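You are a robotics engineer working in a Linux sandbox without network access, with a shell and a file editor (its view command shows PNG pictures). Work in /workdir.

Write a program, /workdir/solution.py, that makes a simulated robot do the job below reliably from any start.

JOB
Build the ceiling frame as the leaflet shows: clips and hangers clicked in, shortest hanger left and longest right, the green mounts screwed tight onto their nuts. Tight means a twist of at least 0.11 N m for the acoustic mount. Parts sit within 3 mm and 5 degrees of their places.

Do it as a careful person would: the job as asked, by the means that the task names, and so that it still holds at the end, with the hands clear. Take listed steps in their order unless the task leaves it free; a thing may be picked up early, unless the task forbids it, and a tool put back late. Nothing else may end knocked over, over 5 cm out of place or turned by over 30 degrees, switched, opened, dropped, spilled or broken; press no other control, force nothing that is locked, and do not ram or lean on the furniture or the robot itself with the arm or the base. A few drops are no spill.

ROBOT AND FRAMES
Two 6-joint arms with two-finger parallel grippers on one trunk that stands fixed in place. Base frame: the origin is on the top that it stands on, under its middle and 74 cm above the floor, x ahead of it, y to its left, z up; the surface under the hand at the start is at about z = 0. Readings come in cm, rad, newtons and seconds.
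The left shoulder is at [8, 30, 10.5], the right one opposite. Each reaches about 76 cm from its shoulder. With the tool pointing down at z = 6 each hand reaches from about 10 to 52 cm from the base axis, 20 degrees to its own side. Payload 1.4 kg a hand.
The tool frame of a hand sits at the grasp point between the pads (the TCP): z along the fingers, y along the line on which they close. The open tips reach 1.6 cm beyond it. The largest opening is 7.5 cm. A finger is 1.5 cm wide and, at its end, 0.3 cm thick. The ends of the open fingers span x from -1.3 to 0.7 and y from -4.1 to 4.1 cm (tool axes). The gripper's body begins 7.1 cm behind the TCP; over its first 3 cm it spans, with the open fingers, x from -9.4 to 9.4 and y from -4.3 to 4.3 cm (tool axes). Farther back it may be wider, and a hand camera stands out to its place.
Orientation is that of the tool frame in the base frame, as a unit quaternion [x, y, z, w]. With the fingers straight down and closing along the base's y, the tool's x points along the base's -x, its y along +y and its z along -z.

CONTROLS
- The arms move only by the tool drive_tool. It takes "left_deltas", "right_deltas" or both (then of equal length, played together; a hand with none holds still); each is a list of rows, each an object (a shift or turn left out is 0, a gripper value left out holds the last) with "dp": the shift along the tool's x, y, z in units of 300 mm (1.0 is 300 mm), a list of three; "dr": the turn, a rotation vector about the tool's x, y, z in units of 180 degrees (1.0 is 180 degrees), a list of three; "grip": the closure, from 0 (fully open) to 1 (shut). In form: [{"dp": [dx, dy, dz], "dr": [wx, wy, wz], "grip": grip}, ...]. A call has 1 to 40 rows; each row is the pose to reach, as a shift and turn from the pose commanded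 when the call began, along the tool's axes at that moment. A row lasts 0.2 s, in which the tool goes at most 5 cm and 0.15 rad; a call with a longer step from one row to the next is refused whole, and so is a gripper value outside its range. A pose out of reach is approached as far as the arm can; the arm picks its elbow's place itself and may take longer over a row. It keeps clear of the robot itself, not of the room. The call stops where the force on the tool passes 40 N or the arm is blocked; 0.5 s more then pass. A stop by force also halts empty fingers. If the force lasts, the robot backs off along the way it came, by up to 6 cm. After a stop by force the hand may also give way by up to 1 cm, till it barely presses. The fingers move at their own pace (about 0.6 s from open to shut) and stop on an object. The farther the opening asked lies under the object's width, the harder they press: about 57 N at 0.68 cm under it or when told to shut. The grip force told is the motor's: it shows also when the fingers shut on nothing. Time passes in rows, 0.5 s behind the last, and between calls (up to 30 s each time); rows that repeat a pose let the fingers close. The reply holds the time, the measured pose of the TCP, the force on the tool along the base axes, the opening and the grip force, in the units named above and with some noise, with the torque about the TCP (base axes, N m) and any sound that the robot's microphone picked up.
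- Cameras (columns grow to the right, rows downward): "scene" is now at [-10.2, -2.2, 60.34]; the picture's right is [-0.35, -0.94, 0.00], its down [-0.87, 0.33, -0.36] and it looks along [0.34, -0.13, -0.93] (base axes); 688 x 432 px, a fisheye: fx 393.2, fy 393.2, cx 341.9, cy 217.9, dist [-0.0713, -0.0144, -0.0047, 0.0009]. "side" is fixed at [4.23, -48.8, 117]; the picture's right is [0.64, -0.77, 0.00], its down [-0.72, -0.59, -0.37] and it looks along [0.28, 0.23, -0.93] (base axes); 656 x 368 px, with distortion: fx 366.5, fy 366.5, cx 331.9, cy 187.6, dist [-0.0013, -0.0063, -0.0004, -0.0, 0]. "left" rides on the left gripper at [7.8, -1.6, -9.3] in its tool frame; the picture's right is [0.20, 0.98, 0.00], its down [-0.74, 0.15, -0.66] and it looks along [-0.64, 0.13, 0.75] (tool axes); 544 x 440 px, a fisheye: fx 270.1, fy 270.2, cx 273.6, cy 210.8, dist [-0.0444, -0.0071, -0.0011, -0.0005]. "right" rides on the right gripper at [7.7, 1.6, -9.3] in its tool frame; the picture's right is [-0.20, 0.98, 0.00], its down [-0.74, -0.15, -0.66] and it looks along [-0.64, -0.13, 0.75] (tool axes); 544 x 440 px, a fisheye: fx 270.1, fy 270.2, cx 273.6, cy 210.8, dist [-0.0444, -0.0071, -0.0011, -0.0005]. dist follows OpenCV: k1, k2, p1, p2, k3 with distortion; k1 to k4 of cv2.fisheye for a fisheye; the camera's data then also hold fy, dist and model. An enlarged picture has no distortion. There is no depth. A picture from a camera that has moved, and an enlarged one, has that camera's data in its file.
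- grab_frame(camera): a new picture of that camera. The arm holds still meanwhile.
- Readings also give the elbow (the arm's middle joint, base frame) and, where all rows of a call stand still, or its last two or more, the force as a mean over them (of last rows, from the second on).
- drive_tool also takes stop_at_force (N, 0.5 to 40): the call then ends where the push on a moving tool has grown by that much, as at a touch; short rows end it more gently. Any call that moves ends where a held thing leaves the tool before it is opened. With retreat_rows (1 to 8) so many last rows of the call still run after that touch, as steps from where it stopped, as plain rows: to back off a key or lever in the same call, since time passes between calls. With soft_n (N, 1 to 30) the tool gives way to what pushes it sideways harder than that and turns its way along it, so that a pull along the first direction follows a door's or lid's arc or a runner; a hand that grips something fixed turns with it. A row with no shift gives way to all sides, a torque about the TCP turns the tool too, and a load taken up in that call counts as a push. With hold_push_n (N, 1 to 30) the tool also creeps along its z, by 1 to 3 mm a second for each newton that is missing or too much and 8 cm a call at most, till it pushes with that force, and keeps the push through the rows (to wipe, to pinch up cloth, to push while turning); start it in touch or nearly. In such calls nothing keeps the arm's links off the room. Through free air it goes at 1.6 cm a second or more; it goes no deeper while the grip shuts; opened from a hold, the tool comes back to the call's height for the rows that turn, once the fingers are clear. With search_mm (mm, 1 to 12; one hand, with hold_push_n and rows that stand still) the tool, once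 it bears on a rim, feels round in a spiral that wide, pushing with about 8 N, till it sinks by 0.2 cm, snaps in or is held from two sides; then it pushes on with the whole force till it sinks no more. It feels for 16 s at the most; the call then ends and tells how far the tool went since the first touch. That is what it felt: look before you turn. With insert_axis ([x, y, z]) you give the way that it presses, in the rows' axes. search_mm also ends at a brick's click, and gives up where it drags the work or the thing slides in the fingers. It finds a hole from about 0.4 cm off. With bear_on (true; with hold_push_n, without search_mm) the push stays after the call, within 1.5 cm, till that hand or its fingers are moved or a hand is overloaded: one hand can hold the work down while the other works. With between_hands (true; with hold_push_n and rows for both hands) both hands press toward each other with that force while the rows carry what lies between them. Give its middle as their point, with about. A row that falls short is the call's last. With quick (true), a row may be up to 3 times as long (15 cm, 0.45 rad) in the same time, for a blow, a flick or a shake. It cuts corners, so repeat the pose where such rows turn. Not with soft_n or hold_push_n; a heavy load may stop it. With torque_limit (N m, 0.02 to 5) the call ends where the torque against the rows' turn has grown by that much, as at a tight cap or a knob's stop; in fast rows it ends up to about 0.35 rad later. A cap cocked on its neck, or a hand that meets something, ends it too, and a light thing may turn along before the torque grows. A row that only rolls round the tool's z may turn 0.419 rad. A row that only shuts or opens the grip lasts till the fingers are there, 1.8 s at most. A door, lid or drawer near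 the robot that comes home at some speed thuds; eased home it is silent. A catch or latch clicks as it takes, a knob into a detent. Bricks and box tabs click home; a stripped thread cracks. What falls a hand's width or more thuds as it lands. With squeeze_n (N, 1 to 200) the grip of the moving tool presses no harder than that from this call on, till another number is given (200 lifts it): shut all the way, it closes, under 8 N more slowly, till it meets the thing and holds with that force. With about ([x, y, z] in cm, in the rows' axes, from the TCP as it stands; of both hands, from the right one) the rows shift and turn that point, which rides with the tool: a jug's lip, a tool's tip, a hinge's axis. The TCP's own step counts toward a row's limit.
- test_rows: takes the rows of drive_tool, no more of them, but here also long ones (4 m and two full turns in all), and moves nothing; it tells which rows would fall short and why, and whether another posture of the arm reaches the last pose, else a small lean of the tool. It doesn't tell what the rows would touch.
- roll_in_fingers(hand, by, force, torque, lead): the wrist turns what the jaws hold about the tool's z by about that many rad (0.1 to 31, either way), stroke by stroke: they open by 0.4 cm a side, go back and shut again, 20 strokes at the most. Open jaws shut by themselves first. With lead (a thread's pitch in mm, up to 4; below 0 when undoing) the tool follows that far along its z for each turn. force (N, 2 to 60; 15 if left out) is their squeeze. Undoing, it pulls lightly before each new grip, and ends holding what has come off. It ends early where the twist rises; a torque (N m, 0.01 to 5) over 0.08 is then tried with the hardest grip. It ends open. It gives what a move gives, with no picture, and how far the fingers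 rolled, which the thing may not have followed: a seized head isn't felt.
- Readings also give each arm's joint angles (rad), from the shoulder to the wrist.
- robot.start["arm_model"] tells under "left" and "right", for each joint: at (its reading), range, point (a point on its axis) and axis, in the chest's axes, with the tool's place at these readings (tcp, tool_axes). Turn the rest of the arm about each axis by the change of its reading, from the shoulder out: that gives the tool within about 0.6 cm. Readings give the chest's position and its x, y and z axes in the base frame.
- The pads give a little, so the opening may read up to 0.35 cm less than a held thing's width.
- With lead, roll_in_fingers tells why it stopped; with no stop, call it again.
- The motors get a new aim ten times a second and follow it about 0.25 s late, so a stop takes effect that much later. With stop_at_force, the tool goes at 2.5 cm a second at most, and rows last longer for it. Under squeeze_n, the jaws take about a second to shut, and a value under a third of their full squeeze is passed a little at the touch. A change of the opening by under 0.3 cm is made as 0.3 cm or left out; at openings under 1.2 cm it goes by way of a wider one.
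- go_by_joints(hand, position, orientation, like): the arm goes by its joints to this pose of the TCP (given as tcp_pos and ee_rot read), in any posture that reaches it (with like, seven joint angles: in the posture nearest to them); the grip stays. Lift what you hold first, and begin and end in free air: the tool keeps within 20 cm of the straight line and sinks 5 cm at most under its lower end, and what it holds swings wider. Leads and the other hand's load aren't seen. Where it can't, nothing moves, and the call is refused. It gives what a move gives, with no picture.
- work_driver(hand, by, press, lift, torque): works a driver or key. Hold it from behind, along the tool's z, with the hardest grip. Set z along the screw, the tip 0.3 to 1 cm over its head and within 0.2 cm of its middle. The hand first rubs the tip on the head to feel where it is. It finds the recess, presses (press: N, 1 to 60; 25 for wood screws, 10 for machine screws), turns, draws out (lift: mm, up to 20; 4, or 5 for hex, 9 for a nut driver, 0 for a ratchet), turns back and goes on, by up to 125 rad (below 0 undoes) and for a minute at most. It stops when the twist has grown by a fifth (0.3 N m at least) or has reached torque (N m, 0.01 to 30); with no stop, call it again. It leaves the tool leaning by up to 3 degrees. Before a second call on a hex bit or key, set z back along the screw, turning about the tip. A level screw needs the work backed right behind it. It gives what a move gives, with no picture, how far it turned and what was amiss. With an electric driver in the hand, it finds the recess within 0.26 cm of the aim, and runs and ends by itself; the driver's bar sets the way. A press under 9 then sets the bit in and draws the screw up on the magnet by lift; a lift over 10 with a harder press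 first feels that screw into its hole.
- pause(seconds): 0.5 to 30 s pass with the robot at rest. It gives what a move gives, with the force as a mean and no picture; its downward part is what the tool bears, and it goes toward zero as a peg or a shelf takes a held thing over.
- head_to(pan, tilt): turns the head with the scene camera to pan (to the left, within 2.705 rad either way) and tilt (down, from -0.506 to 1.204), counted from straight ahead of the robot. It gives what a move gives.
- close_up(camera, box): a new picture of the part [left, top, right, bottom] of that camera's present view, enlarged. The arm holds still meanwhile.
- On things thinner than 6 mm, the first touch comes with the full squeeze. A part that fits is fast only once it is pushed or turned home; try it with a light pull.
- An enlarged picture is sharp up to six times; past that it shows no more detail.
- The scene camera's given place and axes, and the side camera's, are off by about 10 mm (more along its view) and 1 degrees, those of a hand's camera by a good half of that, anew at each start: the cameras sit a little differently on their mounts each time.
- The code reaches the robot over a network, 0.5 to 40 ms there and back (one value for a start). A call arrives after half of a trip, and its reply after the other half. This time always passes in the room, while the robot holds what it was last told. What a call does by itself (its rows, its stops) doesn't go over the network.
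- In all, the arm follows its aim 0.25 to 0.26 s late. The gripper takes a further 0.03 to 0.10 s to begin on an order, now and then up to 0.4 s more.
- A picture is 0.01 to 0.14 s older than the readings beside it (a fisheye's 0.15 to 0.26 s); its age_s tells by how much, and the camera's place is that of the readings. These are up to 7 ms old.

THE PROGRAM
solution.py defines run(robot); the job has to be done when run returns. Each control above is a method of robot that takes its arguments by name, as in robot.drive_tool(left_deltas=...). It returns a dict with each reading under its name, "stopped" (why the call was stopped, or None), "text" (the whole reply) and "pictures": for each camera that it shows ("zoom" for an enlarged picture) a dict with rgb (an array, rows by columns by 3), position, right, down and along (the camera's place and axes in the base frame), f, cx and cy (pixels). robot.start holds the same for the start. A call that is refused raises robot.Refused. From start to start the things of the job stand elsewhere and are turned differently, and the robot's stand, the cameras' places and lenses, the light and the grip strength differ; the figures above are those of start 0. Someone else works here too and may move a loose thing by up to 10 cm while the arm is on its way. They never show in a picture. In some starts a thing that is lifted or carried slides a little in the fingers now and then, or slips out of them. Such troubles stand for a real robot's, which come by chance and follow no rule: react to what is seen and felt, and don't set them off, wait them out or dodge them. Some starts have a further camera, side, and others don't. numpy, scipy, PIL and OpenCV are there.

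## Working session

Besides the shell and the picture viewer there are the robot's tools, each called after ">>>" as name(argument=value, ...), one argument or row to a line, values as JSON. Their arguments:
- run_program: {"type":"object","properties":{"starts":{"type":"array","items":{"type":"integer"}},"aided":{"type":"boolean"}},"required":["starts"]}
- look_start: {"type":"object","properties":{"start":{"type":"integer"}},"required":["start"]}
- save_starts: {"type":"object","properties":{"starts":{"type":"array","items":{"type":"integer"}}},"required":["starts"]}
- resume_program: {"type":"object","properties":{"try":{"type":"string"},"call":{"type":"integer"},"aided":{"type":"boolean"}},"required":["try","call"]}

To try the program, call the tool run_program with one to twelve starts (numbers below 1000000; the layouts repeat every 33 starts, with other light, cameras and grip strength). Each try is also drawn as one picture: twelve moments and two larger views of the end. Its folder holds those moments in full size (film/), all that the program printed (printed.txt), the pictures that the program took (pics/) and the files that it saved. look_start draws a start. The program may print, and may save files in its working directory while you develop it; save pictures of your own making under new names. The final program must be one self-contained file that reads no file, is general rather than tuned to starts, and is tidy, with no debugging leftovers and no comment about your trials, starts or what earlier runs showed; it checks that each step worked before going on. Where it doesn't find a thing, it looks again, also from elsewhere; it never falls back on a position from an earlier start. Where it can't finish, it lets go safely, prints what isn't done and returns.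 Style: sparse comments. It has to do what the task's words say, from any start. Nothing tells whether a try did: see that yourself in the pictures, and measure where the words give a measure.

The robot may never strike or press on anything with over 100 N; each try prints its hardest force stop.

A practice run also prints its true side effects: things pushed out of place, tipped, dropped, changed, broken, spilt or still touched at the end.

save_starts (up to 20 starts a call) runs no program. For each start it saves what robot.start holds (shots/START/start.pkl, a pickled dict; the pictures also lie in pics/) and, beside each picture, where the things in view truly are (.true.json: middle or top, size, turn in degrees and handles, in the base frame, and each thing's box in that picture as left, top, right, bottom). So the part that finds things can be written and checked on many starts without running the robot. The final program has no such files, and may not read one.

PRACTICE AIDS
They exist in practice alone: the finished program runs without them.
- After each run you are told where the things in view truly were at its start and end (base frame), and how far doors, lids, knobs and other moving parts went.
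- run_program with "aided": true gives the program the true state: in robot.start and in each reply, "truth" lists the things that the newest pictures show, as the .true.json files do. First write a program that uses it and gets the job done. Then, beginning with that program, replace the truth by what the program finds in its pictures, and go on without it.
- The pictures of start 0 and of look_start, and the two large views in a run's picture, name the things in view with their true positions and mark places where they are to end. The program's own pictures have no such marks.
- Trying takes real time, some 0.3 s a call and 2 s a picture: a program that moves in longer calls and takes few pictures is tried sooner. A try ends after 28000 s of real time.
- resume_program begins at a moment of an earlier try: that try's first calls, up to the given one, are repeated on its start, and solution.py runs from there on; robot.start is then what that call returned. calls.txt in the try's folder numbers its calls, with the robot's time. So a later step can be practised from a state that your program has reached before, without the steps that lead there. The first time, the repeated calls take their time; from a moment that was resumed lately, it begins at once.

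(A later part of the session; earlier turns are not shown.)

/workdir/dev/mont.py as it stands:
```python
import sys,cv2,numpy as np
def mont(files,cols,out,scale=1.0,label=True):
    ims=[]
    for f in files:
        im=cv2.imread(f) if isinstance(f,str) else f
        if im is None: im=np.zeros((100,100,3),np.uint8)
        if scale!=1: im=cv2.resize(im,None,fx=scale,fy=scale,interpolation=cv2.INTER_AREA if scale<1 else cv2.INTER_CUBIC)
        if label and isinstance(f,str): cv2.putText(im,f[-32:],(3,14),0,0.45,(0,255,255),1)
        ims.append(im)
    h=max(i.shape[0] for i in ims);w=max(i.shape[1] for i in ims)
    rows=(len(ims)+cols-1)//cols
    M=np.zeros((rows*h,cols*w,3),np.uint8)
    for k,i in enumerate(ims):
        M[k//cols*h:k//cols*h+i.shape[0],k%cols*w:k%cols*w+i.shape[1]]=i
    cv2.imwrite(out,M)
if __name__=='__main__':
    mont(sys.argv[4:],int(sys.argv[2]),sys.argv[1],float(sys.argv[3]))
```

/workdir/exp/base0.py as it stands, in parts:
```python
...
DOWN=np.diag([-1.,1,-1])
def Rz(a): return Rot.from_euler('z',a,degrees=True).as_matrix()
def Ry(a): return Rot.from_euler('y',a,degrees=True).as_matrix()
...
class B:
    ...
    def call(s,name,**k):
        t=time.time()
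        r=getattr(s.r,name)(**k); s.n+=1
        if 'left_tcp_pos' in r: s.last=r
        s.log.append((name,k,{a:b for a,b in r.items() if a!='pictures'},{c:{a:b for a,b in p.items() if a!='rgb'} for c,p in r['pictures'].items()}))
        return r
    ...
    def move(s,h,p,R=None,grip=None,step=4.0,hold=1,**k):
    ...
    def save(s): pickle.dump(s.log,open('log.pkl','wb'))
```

View /workdir/out/m.png

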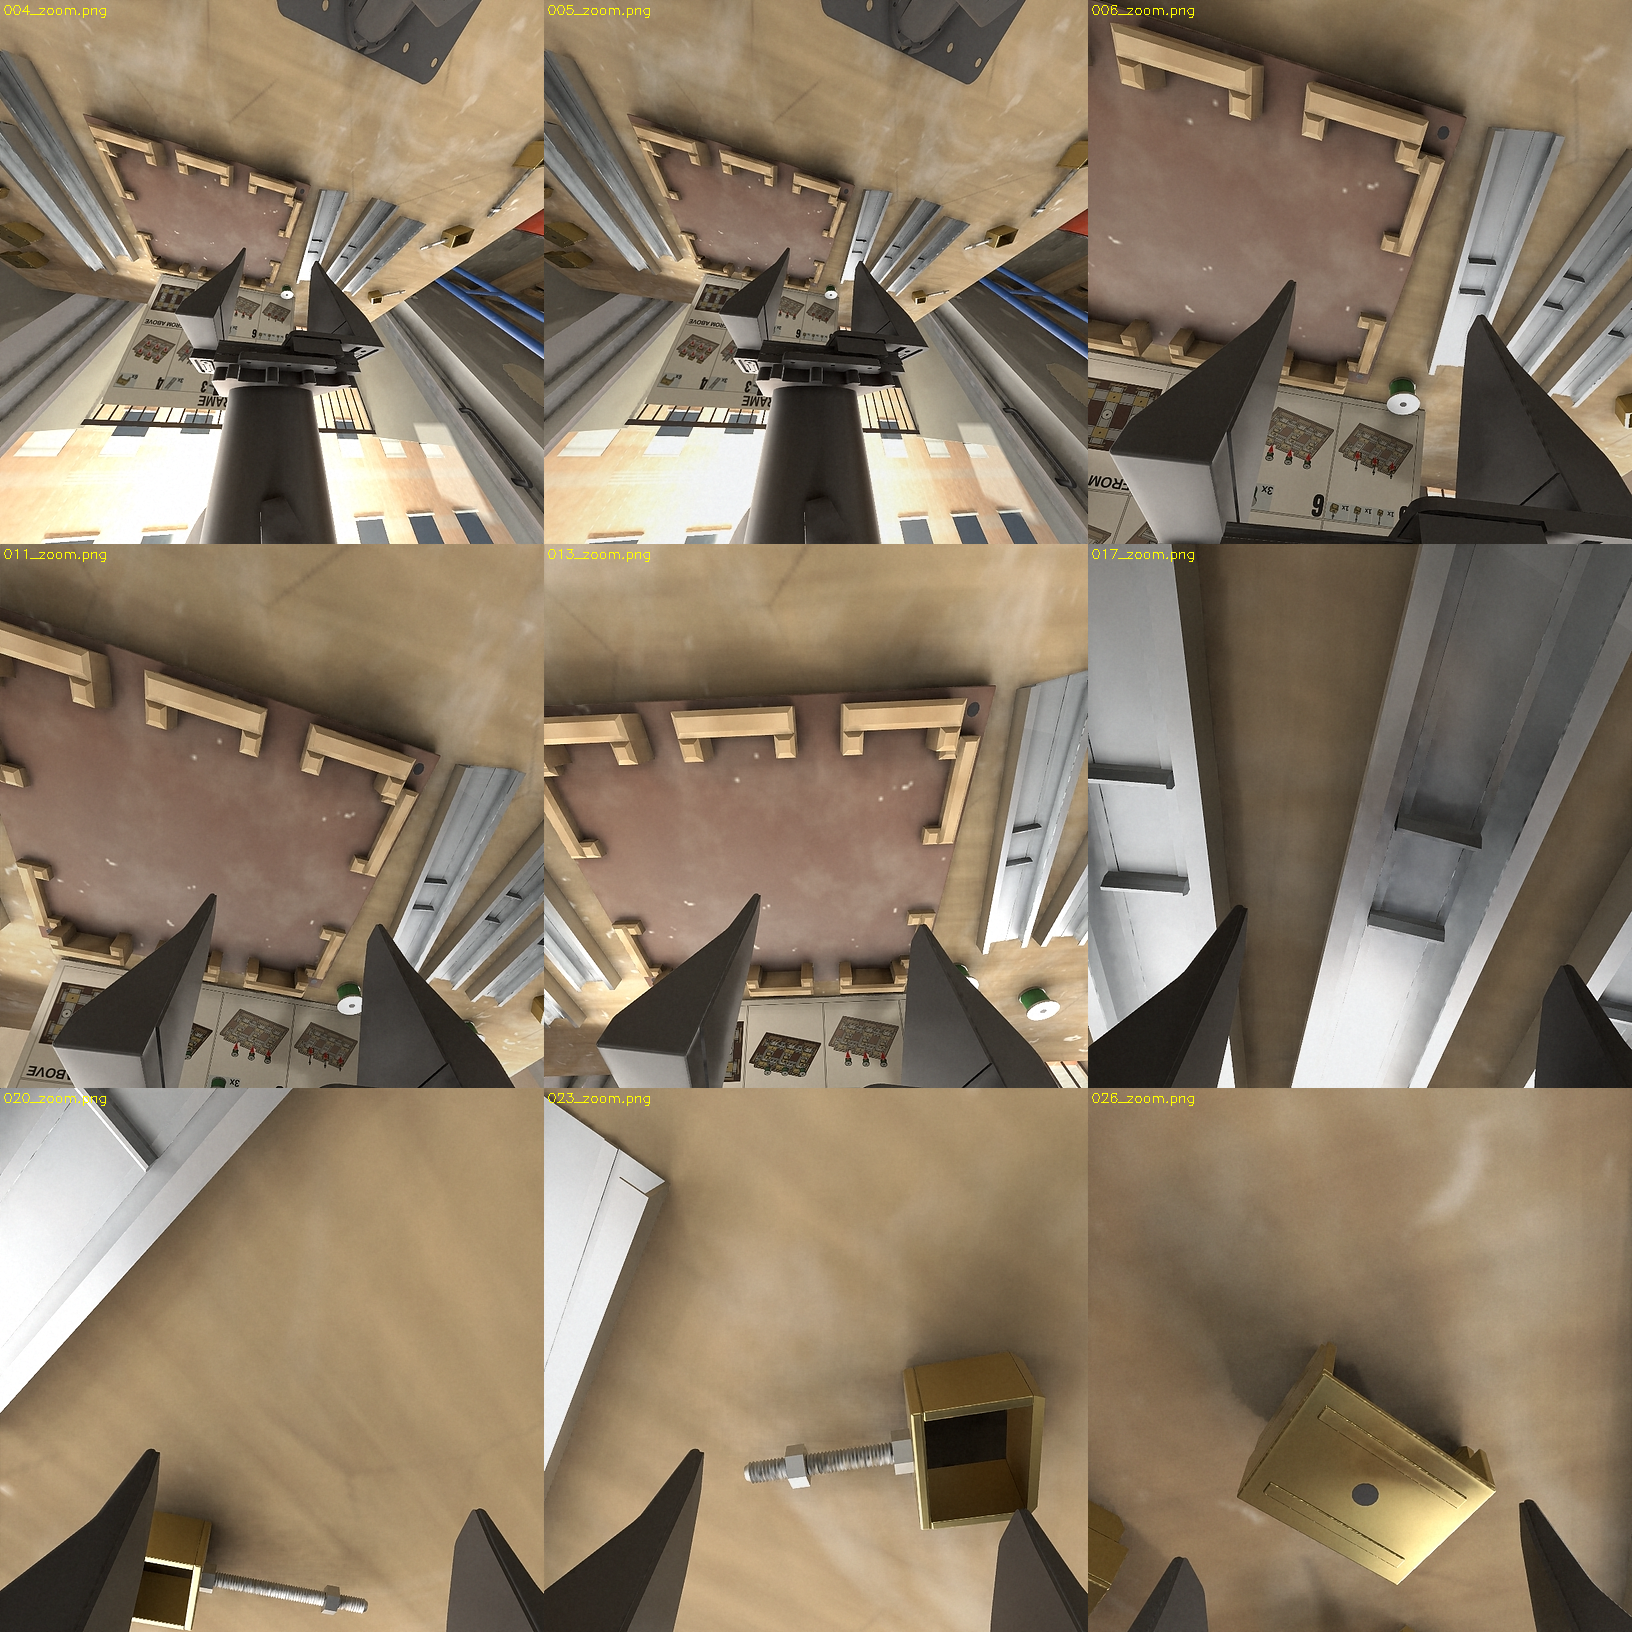

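```bash
cd /workdir; cat > exp/ik.py <<'E'
def ik(h,p,R):
    """returns joint angles (left convention) or None"""
    base=np.array([6,30 if h=='left' else -30,10.5])
    W=np.array(p,float)-R@np.array([4.39,0,16.62])-base
    az=np.arctan2(W[1],W[0]); c,s=np.cos(az),np.sin(az)
    Rl=np.array([[c,s,0],[-s,c,0],[0,0,1]])@R
    z=Rl[:,2]; lean=np.arcsin(z[1]); pitch=np.arctan2(z[0],z[2])%(2*np.pi)
    r=np.hypot(W[0],W[1])-2-7.41*np.sin(pitch); hgt=W[2]-7.41*np.cos(pitch)
    d=np.hypot(r,hgt); L1,L2=26.4,25.22
    if d>L1+L2: return None
    bend=np.arccos(np.clip((d*d-L1*L1-L2*L2)/(2*L1*L2),-1,1))
    j2=np.arctan2(r,hgt)-np.arctan2(L2*np.sin(bend),L1+L2*np.cos(bend))
    j4=bend+0.2403; j5=pitch-j2-j4
    x0=np.array([np.cos(pitch),0,-np.sin(pitch)]); y0=np.cross(z,x0)
    roll=np.arctan2(Rl[:,0]@y0,Rl[:,0]@x0)
    return np.array([az,j2,j4,j5,lean,roll])
def ok(h,p,R,m=0.03):
    q=ik(h,p,R)
    return q is not None and abs(q[3])<1.536-m and abs(q[5])<2.059-m and 0.4<q[2]<3.0 and abs(q[0])<2.5
E
python3 - <<'E'
exec(open('exp/base0.py').read()); exec(open('exp/ik.py').read())
L=pickle.load(open('runs/005_start1/log.pkl','rb'))
for n,k,r,p in L:
    if n=='drive_tool':
        for h in ['left','right']:
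          if h+'_deltas' in k:
            q=ik(h,r[h+'_tcp_pos'],Rot.from_quat(r[h+'_ee_rot']).as_matrix())
            print(h,np.round(q,3),r[h+'_joint angles'], [l for l in r['text'].split('\n') if ':' not in l or 'short' in l or 'reach' in l])
print('max radius by height & lean (roll0 / roll 90)')
for z in [2,4,6,8,10,12,14,16,18,20]:
    row=[]
    for lean in [-45,-20,-10,0,5,10,20,30,45,60]:
        o=[]
        for roll in [0,90]:
            rs=[r for r in np.arange(0,80,.5) if ok('left',[6+r,30,z],Ry(-lean)@Rz(roll)@DOWN)]
            o.append('%2d-%2d'%(min(rs),max(rs)) if rs else '  -  ')
        row.append('/'.join(o))
    print('%2d'%z,' '.join(row))
E
```

```text
left [0.571 0.037 1.579 1.523 0.003 0.573] [-0.571, 0.038, 0.0, 1.578, 1.524, 1.574, -0.572] []
left [-0.146  0.024  1.581  1.531 -0.005 -0.144] [0.145, 0.024, 0.0, 1.58, 1.532, 1.564, 0.143] ['left hand out of reach, approached as far as the arm can: row 6 (row 6: joint 4 at its end (1 is at the shoulder); short by 2.5 cm and 0.0 rad)']
left [-0.304  0.106  1.5    1.531 -0.007 -0.304] [0.304, 0.105, 0.0, 1.501, 1.531, 1.564, 0.304] ['left hand out of reach, approached as far as the arm can: row 2 (row 2: joint 4 at its end (1 is at the shoulder); short by 1.1 cm and 0.0 rad)']
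left [-0.339  0.123  1.485  1.53   0.006 -0.343] [0.339, 0.122, 0.0, 1.485, 1.531, 1.576, 0.344] []
left [-0.339  0.123  1.485  1.53   0.006 -0.343] [0.339, 0.122, 0.0, 1.485, 1.531, 1.576, 0.344] ['left hand out of reach, approached as far as the arm can: row 1 (row 1: joint 4 at its end (1 is at the shoulder); short by 3.2 cm and 0.122 rad)']
left [-0.417  0.21   1.421  1.53   0.026 -0.13 ] [0.417, 0.211, 0.0, 1.421, 1.529, 1.597, 0.129] ['left hand out of reach, approached as far as the arm can: row 3 (row 3: joint 4 at its end (1 is at the shoulder); short by 0.4 cm and 0.07 rad)']
left [0.328 0.118 1.723 1.304 0.01  0.336] [-0.328, 0.117, 0.0, 1.723, 1.304, 1.58, -0.337] []
left [ 0.427  0.306  1.729  1.111 -0.003  0.427] [-0.428, 0.305, 0.0, 1.728, 1.11, 1.569, -0.426] []
left [ 0.79   0.894  0.719  1.509 -0.007  0.166] [-0.789, 0.894, 0.0, 0.721, 1.508, 1.564, -0.166] ['left hand out of reach, approached as far as the arm can: row 6 (row 6: joint 4 at its end (1 is at the shoulder); short by 1.0 cm and 0.035 rad)']
left [ 0.788  0.91   0.698  1.516 -0.006  0.164] [-0.787, 0.913, 0.0, 0.696, 1.518, 1.566, -0.164] ['left hand out of reach, approached as far as the arm can: row 1 (row 1: joint 4 at its end (1 is at the shoulder); short by 3.1 cm and 0.017 rad)']
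left [ 0.962  0.554  1.306  1.298 -0.     0.6  ] [-0.962, 0.555, 0.0, 1.307, 1.297, 1.573, -0.599] []
left [9.660e-01 5.500e-01 1.415e+00 1.173e+00 1.000e-03 6.200e-01] [-0.965, 0.548, 0.0, 1.417, 1.171, 1.573, -0.621] []
right [0.027 0.304 1.691 1.154 0.    0.023] [0.028, 0.305, 0.0, 1.689, 1.155, 1.569, 0.024] []
right [ 0.035  0.075  1.954  0.932 -0.19   0.8  ] [0.037, 0.075, 0.0, 1.955, 0.932, 1.763, 0.801] []
max radius by height & lean (roll0 / roll 90)
 2  0-20/ 0-18  0-34/ 0-37  0-40/ 0-44  0-46/ 0-50  0-48/ 0-52  0-50/ 0-55  2-55/ 0-59  5-59/ 2-63  9-66/ 6-69 12-71/ 9-73
 4  0-17/ 0-14  0-32/ 0-35  0-39/ 0-42  0-45/ 0-49  0-47/ 0-52  1-50/ 0-54  2-54/ 0-58  5-58/ 6-63  9-65/ 6-69 12-71/ 9-73
 6  0-13/  -    0-30/ 3-32  0-37/ 3-41  1-44/ 3-48  1-46/ 3-51  2-49/ 4-53  2-53/ 6-58  5-58/ 8-62  9-64/11-68 12-70/11-73
 8  0- 8/  -    1-27/ 7-28  2-35/ 6-38  2-42/ 5-46  3-45/ 5-50  3-48/ 5-52  3-52/ 7-57  5-57/ 9-61  9-64/11-68 12-70/13-73
10   -  /  -    6-23/16-20  5-32/ 9-35  4-40/ 7-44  4-44/ 7-48  4-47/ 7-51  4-51/ 8-56  5-56/ 9-61  9-63/12-67 12-69/14-72
12   -  /  -     -  /  -    9-28/14-30  7-38/10-42  6-42/ 9-46  6-45/ 9-50  5-50/ 9-55  5-55/10-60  9-62/12-66 12-69/14-72
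14   -  /  -     -  /  -   18-19/  -   10-35/13-39  8-39/12-44  8-43/10-48  6-49/10-54  5-54/10-59  9-61/13-66 12-68/15-71
16   -  /  -     -  /  -     -  /  -   14-30/18-34 12-36/15-41 10-41/13-46  8-48/11-53  6-53/11-58  9-60/13-65 12-67/15-71
18   -  /  -     -  /  -     -  /  -     -  /  -   16-31/19-36 13-37/16-43 10-46/12-51  7-51/12-56  9-59/13-64 12-66/15-70
20   -  /  -     -  /  -     -  /  -     -  /  -     -  /  -   18-33/20-39 12-43/14-49  9-50/13-55  9-57/14-62 12-65/15-69
```

```bash
cd /workdir; cat exp/base0.py exp/ik.py - > solution.py <<'E'
def run(robot):
    b=B(robot)
    def shot(h,p,R,box=[122,0,422,300]):
        if not ok(h,p,R): print('skip',p); return
        b.move(h,p,R); b.move(h,p,R)
        b.call('close_up',camera=h,box=box)
    b.move('left',[25,40,14],DOWN)
    shot('left',[32,20,14],DOWN)
    shot('left',[32,18,9],DOWN)
    shot('left',[27,22,7],Rz(-30)@DOWN)
    shot('left',[40,20,8],DOWN)
    shot('left',[36,22,7],Rz(80)@DOWN)
    shot('left',[30,20,7],Rz(60)@DOWN)
    shot('left',[36,16,12],Rz(-90)@DOWN)
    shot('left',[36,8,10],Rz(-90)@Ry(-10)@DOWN)
    shot('left',[30,5,8],Rz(-120)@DOWN)
    shot('left',[36,13,18],Rz(-30)@Ry(-15)@DOWN)
    shot('left',[22,13,10],Rz(-10)@Ry(-30)@DOWN)
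    b.move('left',[25,35,14],DOWN)
    shot('left',[25,36,4],Rz(0)@Ry(-35)@DOWN,[192,100,352,260])
    shot('left',[46,35,5],Rz(0)@Ry(-35)@DOWN,[192,100,352,260])
    b.move('left',[25,55,12],DOWN)
    shot('left',[25,62,4],Rz(44)@DOWN,[172,80,372,280])
    shot('left',[27,62,4],Rz(134)@Ry(-20)@DOWN,[172,80,372,280])
    shot('left',[24,61,3],Rz(44)@Ry(-45)@DOWN,[172,80,372,280])
    b.move('left',[20,55,12],DOWN)
    shot('left',[14,64,4],Rz(90)@DOWN,[152,60,392,300])
    b.move('right',[25,-25,10],DOWN)
    shot('right',[19,-22,6],Rz(29)@Ry(-30)@DOWN,[192,120,352,280])
    shot('right',[36,-29,6],Rz(42)@Ry(-40)@DOWN,[192,120,352,280])
    shot('right',[36,-29,6],Rz(-48)@Ry(-40)@DOWN,[192,120,352,280])
    b.move('right',[30,-20,12],DOWN)
    shot('right',[22,-10,6],Rz(0)@Ry(-30)@DOWN,[192,100,352,260])
    shot('right',[30,0,14],Rz(60)@Ry(-10)@DOWN)
    shot('right',[34,5,12],Rz(50)@Ry(-20)@DOWN)
    b.move('right',[25,-30,14],DOWN)
    b.call('head_to',pan=0.28,tilt=0.95)
    b.call('close_up',camera='scene',box=[255,130,455,330])
    b.save()
E
```

```text
(no output)
```

>>> run_program(
  starts=[1],
)

```text
start 1: the program ran to its end; ended at 88 s after 78 calls; force stops 0; side effects: cf hanger2 is still touched; picture: runs/006_start1/film.png
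truly, at the start (base frame, cm): long channel middle [34.2, -10.5, 0.9], turned 1.0 degrees; long channel middle [41.4, -18.5, 0.9], turned -1.0 degrees; short channel middle [33.6, 36.3, 0.9], turned -170.0 degrees; short channel middle [33.0, 44.5, 0.9], turned 0.0 degrees; short channel middle [34.4, 52.5, 0.9], turned 1.0 degrees; saddle clip middle [18.7, -22.0, 1.6], turned -61.0 degrees; saddle clip middle [20.5, -32.0, 1.6], turned 116.0 degrees; saddle clip middle [36.3, -28.9, 1.6], turned -138.0 degrees; saddle clip middle [38.1, -40.7, 1.6], turned 128.0 degrees; saddle clip middle [47.3, -30.7, 1.6], turned -58.0 degrees; saddle clip middle [55.9, -36.6, 1.6], turned -77.0 degrees; short hanger middle [25.0, 62.0, 1.3], turned -46.0 degrees; medium hanger middle [43.0, 65.0, 1.3], turned 128.0 degrees; long hanger middle [13.9, 63.4, 1.0], turned 32.0 degrees; acoustic mount middle [49.8, 34.4, 1.5], turned -90.0 degrees; acoustic mount middle [54.6, 46.3, 1.5], turned -110.0 degrees
truly, at the end (base frame, cm): long channel middle [34.2, -10.5, 0.9], turned 1.0 degrees; long channel middle [41.4, -18.5, 0.9], turned -1.0 degrees; short channel middle [33.6, 36.3, 0.9], turned -170.0 degrees; short channel middle [33.0, 44.5, 0.9], turned 0.0 degrees; short channel middle [34.4, 52.5, 0.9], turned 1.0 degrees; saddle clip middle [18.7, -22.0, 1.6], turned -61.0 degrees; saddle clip middle [20.5, -32.0, 1.6], turned 116.0 degrees; saddle clip middle [36.3, -28.9, 1.6], turned -138.0 degrees; saddle clip middle [38.1, -40.7, 1.6], turned 128.0 degrees; saddle clip middle [47.3, -30.7, 1.6], turned -58.0 degrees; saddle clip middle [55.9, -36.6, 1.6], turned -77.0 degrees; short hanger middle [23.9, 61.7, 1.3], turned -35.0 degrees; medium hanger middle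 [43.0, 65.0, 1.3], turned 128.0 degrees; long hanger middle [13.7, 63.4, 1.3], turned 66.0 degrees; acoustic mount middle [49.8, 34.4, 1.5], turned -90.0 degrees; acoustic mount middle [54.6, 46.3, 1.5], turned -110.0 degrees
, 0.5, -0.8] []
40 move left [46 35  5] err [ 0.   -0.02  0.03] [-0.37 -0.17 -0.36] None [-1.3, 0.5, -0.2] []
42 move left [25 55 12] err [ 0.08 -0.4  -0.02] [ 0.11 -0.46  0.8 ] None [-1.4, -1.2, -0.4] []
43 move left [25 62  4] err [-0.26 -0.08  0.17] [-0.09  0.21 -0.82] None [-0.1, -2.4, -1.4] []
44 move left [25 62  4] err [ 0.04  0.08 -0.01] [0.06 0.15 0.41] None [-0.5, -1.9, -0.1] []
46 move left [27 62  4] err [-0.06  0.22 -0.11] [ 0.11 -0.02 -0.17] None [0.0, 1.0, 0.6] []
47 move left [27 62  4] err [ 0.06  0.11 -0.11] [ 0.17 -0.07  0.29] None [-0.5, 0.5, 0.0] []
49 move left [24 61  3] err [ 0.02 -0.14  0.08] [-0.17  0.39  0.26] None [0.9, -0.3, -0.6] []
50 move left [24 61  3] err [ 0.   -0.12  0.09] [-0.27  0.   -0.11] None [-0.3, -0.8, 0.3] []
52 move left [20 55 12] err [-0.17 -0.05 -0.18] [ 0.34 -0.8   0.23] None [-1.4, -0.6, -1.4] []
53 move left [14 64  4] err [ 0.31 -0.13  0.58] [-0.16  0.49 -0.65] None [-0.9, -1.3, 1.0] []
54 move left [14 64  4] err [ 0.06 -0.12  0.56] [-0.08 -0.08  0.16] None [2.0, 2.2, 6.2] []
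56 move right [ 25 -25  10] err [ 0.08  0.   -0.07] [0.   0.23 0.23] None [1.3, -0.4, 0.9] []
57 move right [ 19 -22   6] err [ 2.3  -1.07  1.55] [ -2.92  11.49 -11.71] None [1.1, -0.2, 1.7] []
58 move right [ 19 -22   6] err [ 2.27 -1.06  1.54] [ -2.84  11.49 -11.56] None [-0.1, 0.8, 0.2] []
60 move right [ 36 -29   6] err [-14.73   5.94   1.54] [ -9.14  19.91 -24.13] None [1.8, -0.6, 1.4] []
61 move right [ 36 -29   6] err [-14.73   5.94   1.54] [ -9.14  19.91 -24.13] None [0.5, -0.1, 0.6] []
63 move right [ 36 -29   6] err [-0.12  0.08  0.04] [-0.29  0.21  1.07] None [-0.9, -0.4, 0.9] []
64 move right [ 36 -29   6] err [ 0.02  0.01 -0.01] [ 0.05 -0.27 -0.08] None [-0.7, -0.2, 0.6] []
66 move right [ 30 -20  12] err [ 0.08 -0.14  0.04] [-0.34 -0.34 -1.26] None [-1.1, -1.1, -0.8] []
67 move right [ 22 -10   6] err [-0.14  0.09  0.26] [0.52 0.45 0.73] None [1.8, 0.5, 1.3] []
68 move right [ 22 -10   6] err [-0.04  0.03  0.05] [ 0.35 -0.02  0.45] None [0.2, -0.1, 1.5] []
70 move right [30  0 14] err [ 0.12 -0.1  -0.15] [-0.54 -0.49 -0.6 ] None [-1.4, -1.8, -2.0] []
71 move right [30  0 14] err [ 0.03  0.08 -0.06] [ 0.08 -0.02 -0.12] None [0.0, -0.2, 0.1] []
73 move right [34  5 12] err [-0.27 -0.04  0.15] [0.11 0.41 0.91] None [0.1, 1.1, -0.1] []
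74 move right [34  5 12] err [0.   0.06 0.08] [ 0.21  0.03 -0.12] None [-0.9, -0.1, 0.2] []
76 move right [ 25 -30  14] err [ 0.05  0.25 -0.1 ] [-0.34 -0.57 -0.8 ] None [1.0, 0.7, 0.8] []
```

```bash
cd /workdir; d=$(ls -d runs/* | tail -1); grep skip $d/printed.txt; cd $d/pics; python3 /workdir/dev/mont.py /workdir/out/m.png 4 0.8 $(ls *zoom.png | head -11); python3 /workdir/dev/mont.py /workdir/out/m2.png 3 1 $(ls *zoom.png | tail -n +12 | head -9); ls *zoom.png
```

```text
004_zoom.png
008_zoom.png
011_zoom.png
015_zoom.png
018_zoom.png
022_zoom.png
026_zoom.png
029_zoom.png
033_zoom.png
037_zoom.png
040_zoom.png
045_zoom.png
048_zoom.png
053_zoom.png
057_zoom.png
061_zoom.png
066_zoom.png
070_zoom.png
074_zoom.png
077_zoom.png
082_zoom.png
086_zoom.png
089_zoom.png
093_zoom.png
```

View /workdir/out/m.png

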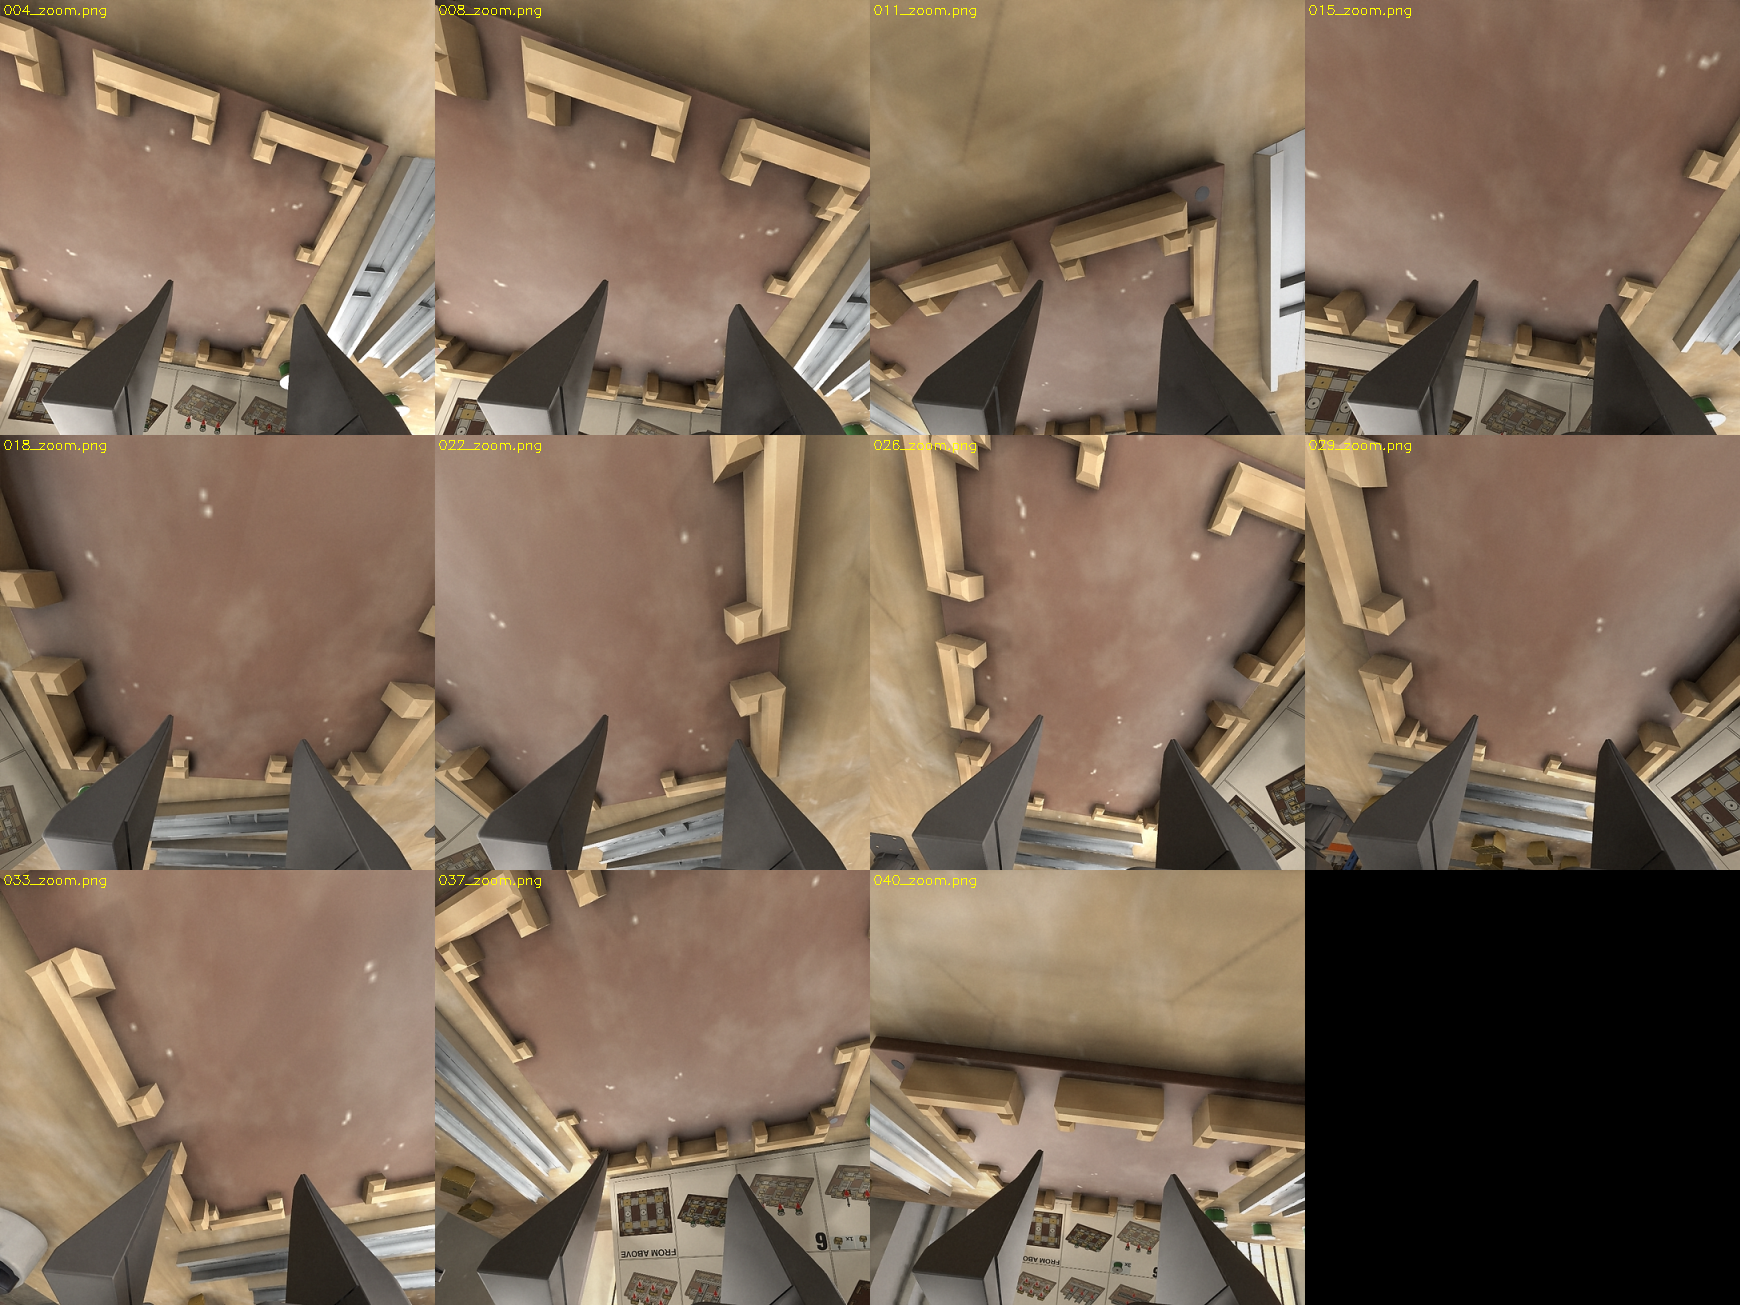

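View /workdir/out/m2.png

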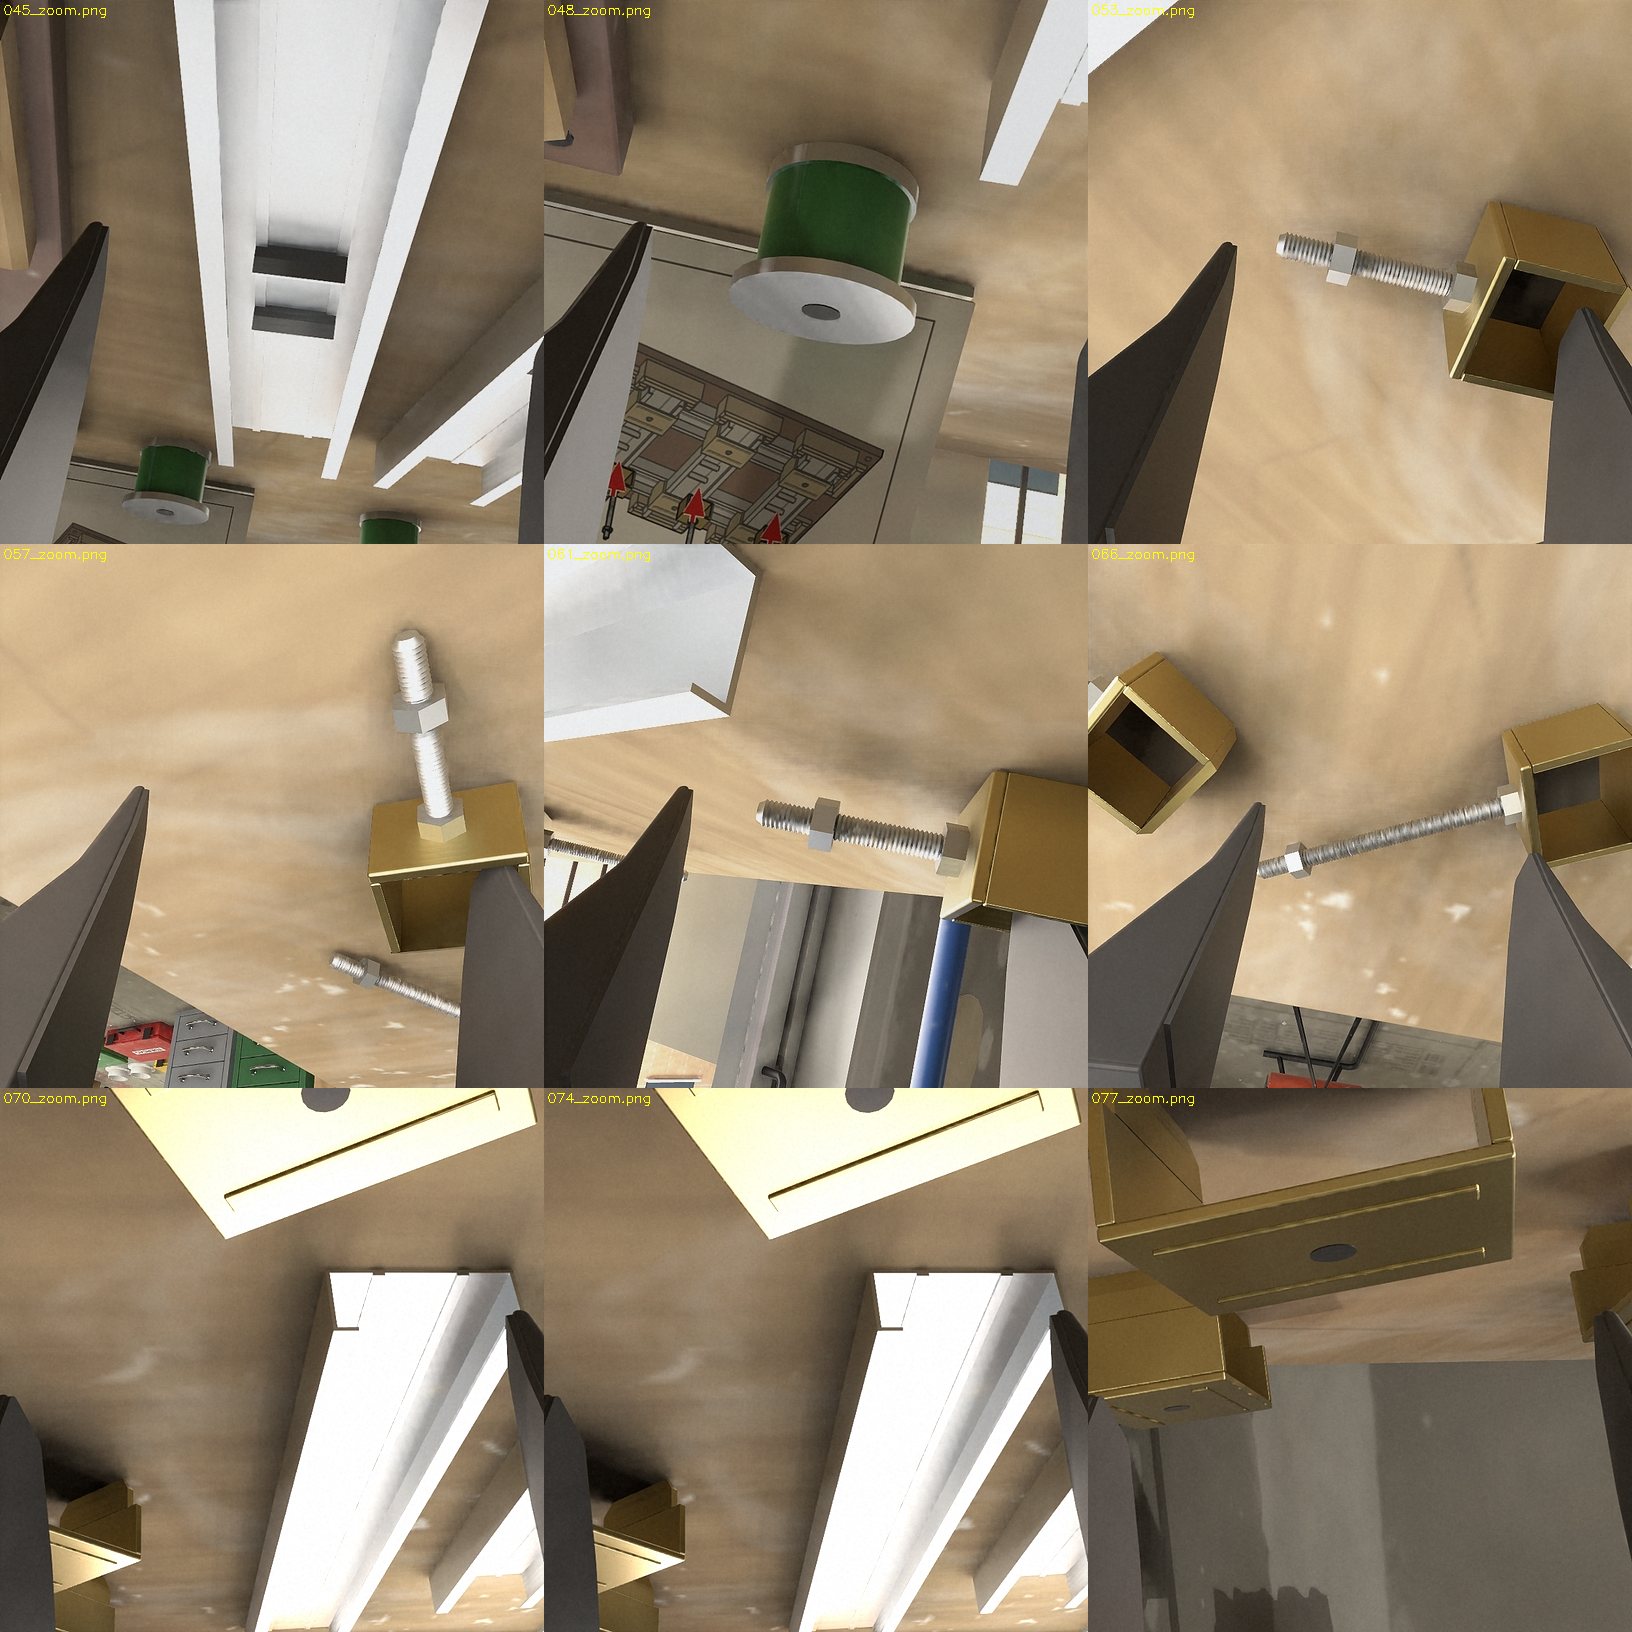

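```bash
cd /workdir; cat > dev/u.py <<'E'
import json,cv2,numpy as np,glob,pickle
from scipy.spatial.transform import Rotation as Rot
def load(f):
    f=f.replace('.png','').replace('.json','')
    p=json.load(open(f+'.json')); p={k:(np.array(v) if isinstance(v,list) else v) for k,v in p.items()}
    p['rgb']=cv2.imread(f+'.png')[...,::-1].copy(); return p
def rect(p,z,x0,x1,y0,y1,s):
    X,Y=np.meshgrid(np.arange(x1,x0,-1/s),np.arange(y1,y0,-1/s),indexing='ij')
    P=np.stack([X,Y,np.full_like(X,z)],-1)-p['position']
    d=P@p['along']; u=p['cx']+p['f']*(P@p['right'])/d; v=p['cy']+p['f']*(P@p['down'])/d
    return cv2.remap(p['rgb'],u.astype('f4'),v.astype('f4'),cv2.INTER_CUBIC)
def save(f,im): cv2.imwrite(f,np.ascontiguousarray(im[...,::-1]))
def grid(im,step=50,off=(0,0),sc=1):
    im=im.copy()
    for x in range(0,int(im.shape[1]/sc)+off[0]+1,step):
        xx=int((x-off[0])*sc)
        if xx>=0: cv2.line(im,(xx,0),(xx,8),(255,255,0),1); cv2.putText(im,str(x),(xx+2,20),0,.4,(255,255,0),1)
    for y in range(0,int(im.shape[0]/sc)+off[1]+1,step):
        yy=int((y-off[1])*sc)
        if yy>=0: cv2.line(im,(0,yy),(8,yy),(255,255,0),1); cv2.putText(im,str(y),(10,yy+4),0,.4,(255,255,0),1)
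    return im
E
python3 - <<'E'
import sys; sys.path.insert(0,'dev')
from u import *
p=load('runs/006_start1/pics/093_zoom')
a=rect(p,1.2,18,56,-8,34,24)
b=cv2.resize(load('runs/006_start1/pics/022_zoom')['rgb'][0:400,300:544],None,fx=2.28,fy=2.28,interpolation=cv2.INTER_CUBIC)[:a.shape[0]]
c=cv2.resize(load('runs/006_start1/pics/033_zoom')['rgb'][50:450,0:244],None,fx=2.28,fy=2.28,interpolation=cv2.INTER_CUBIC)[:a.shape[0]]
save('out/m.png',np.hstack([grid(a,120),b,c]))
E
```

```text
(no output)
```

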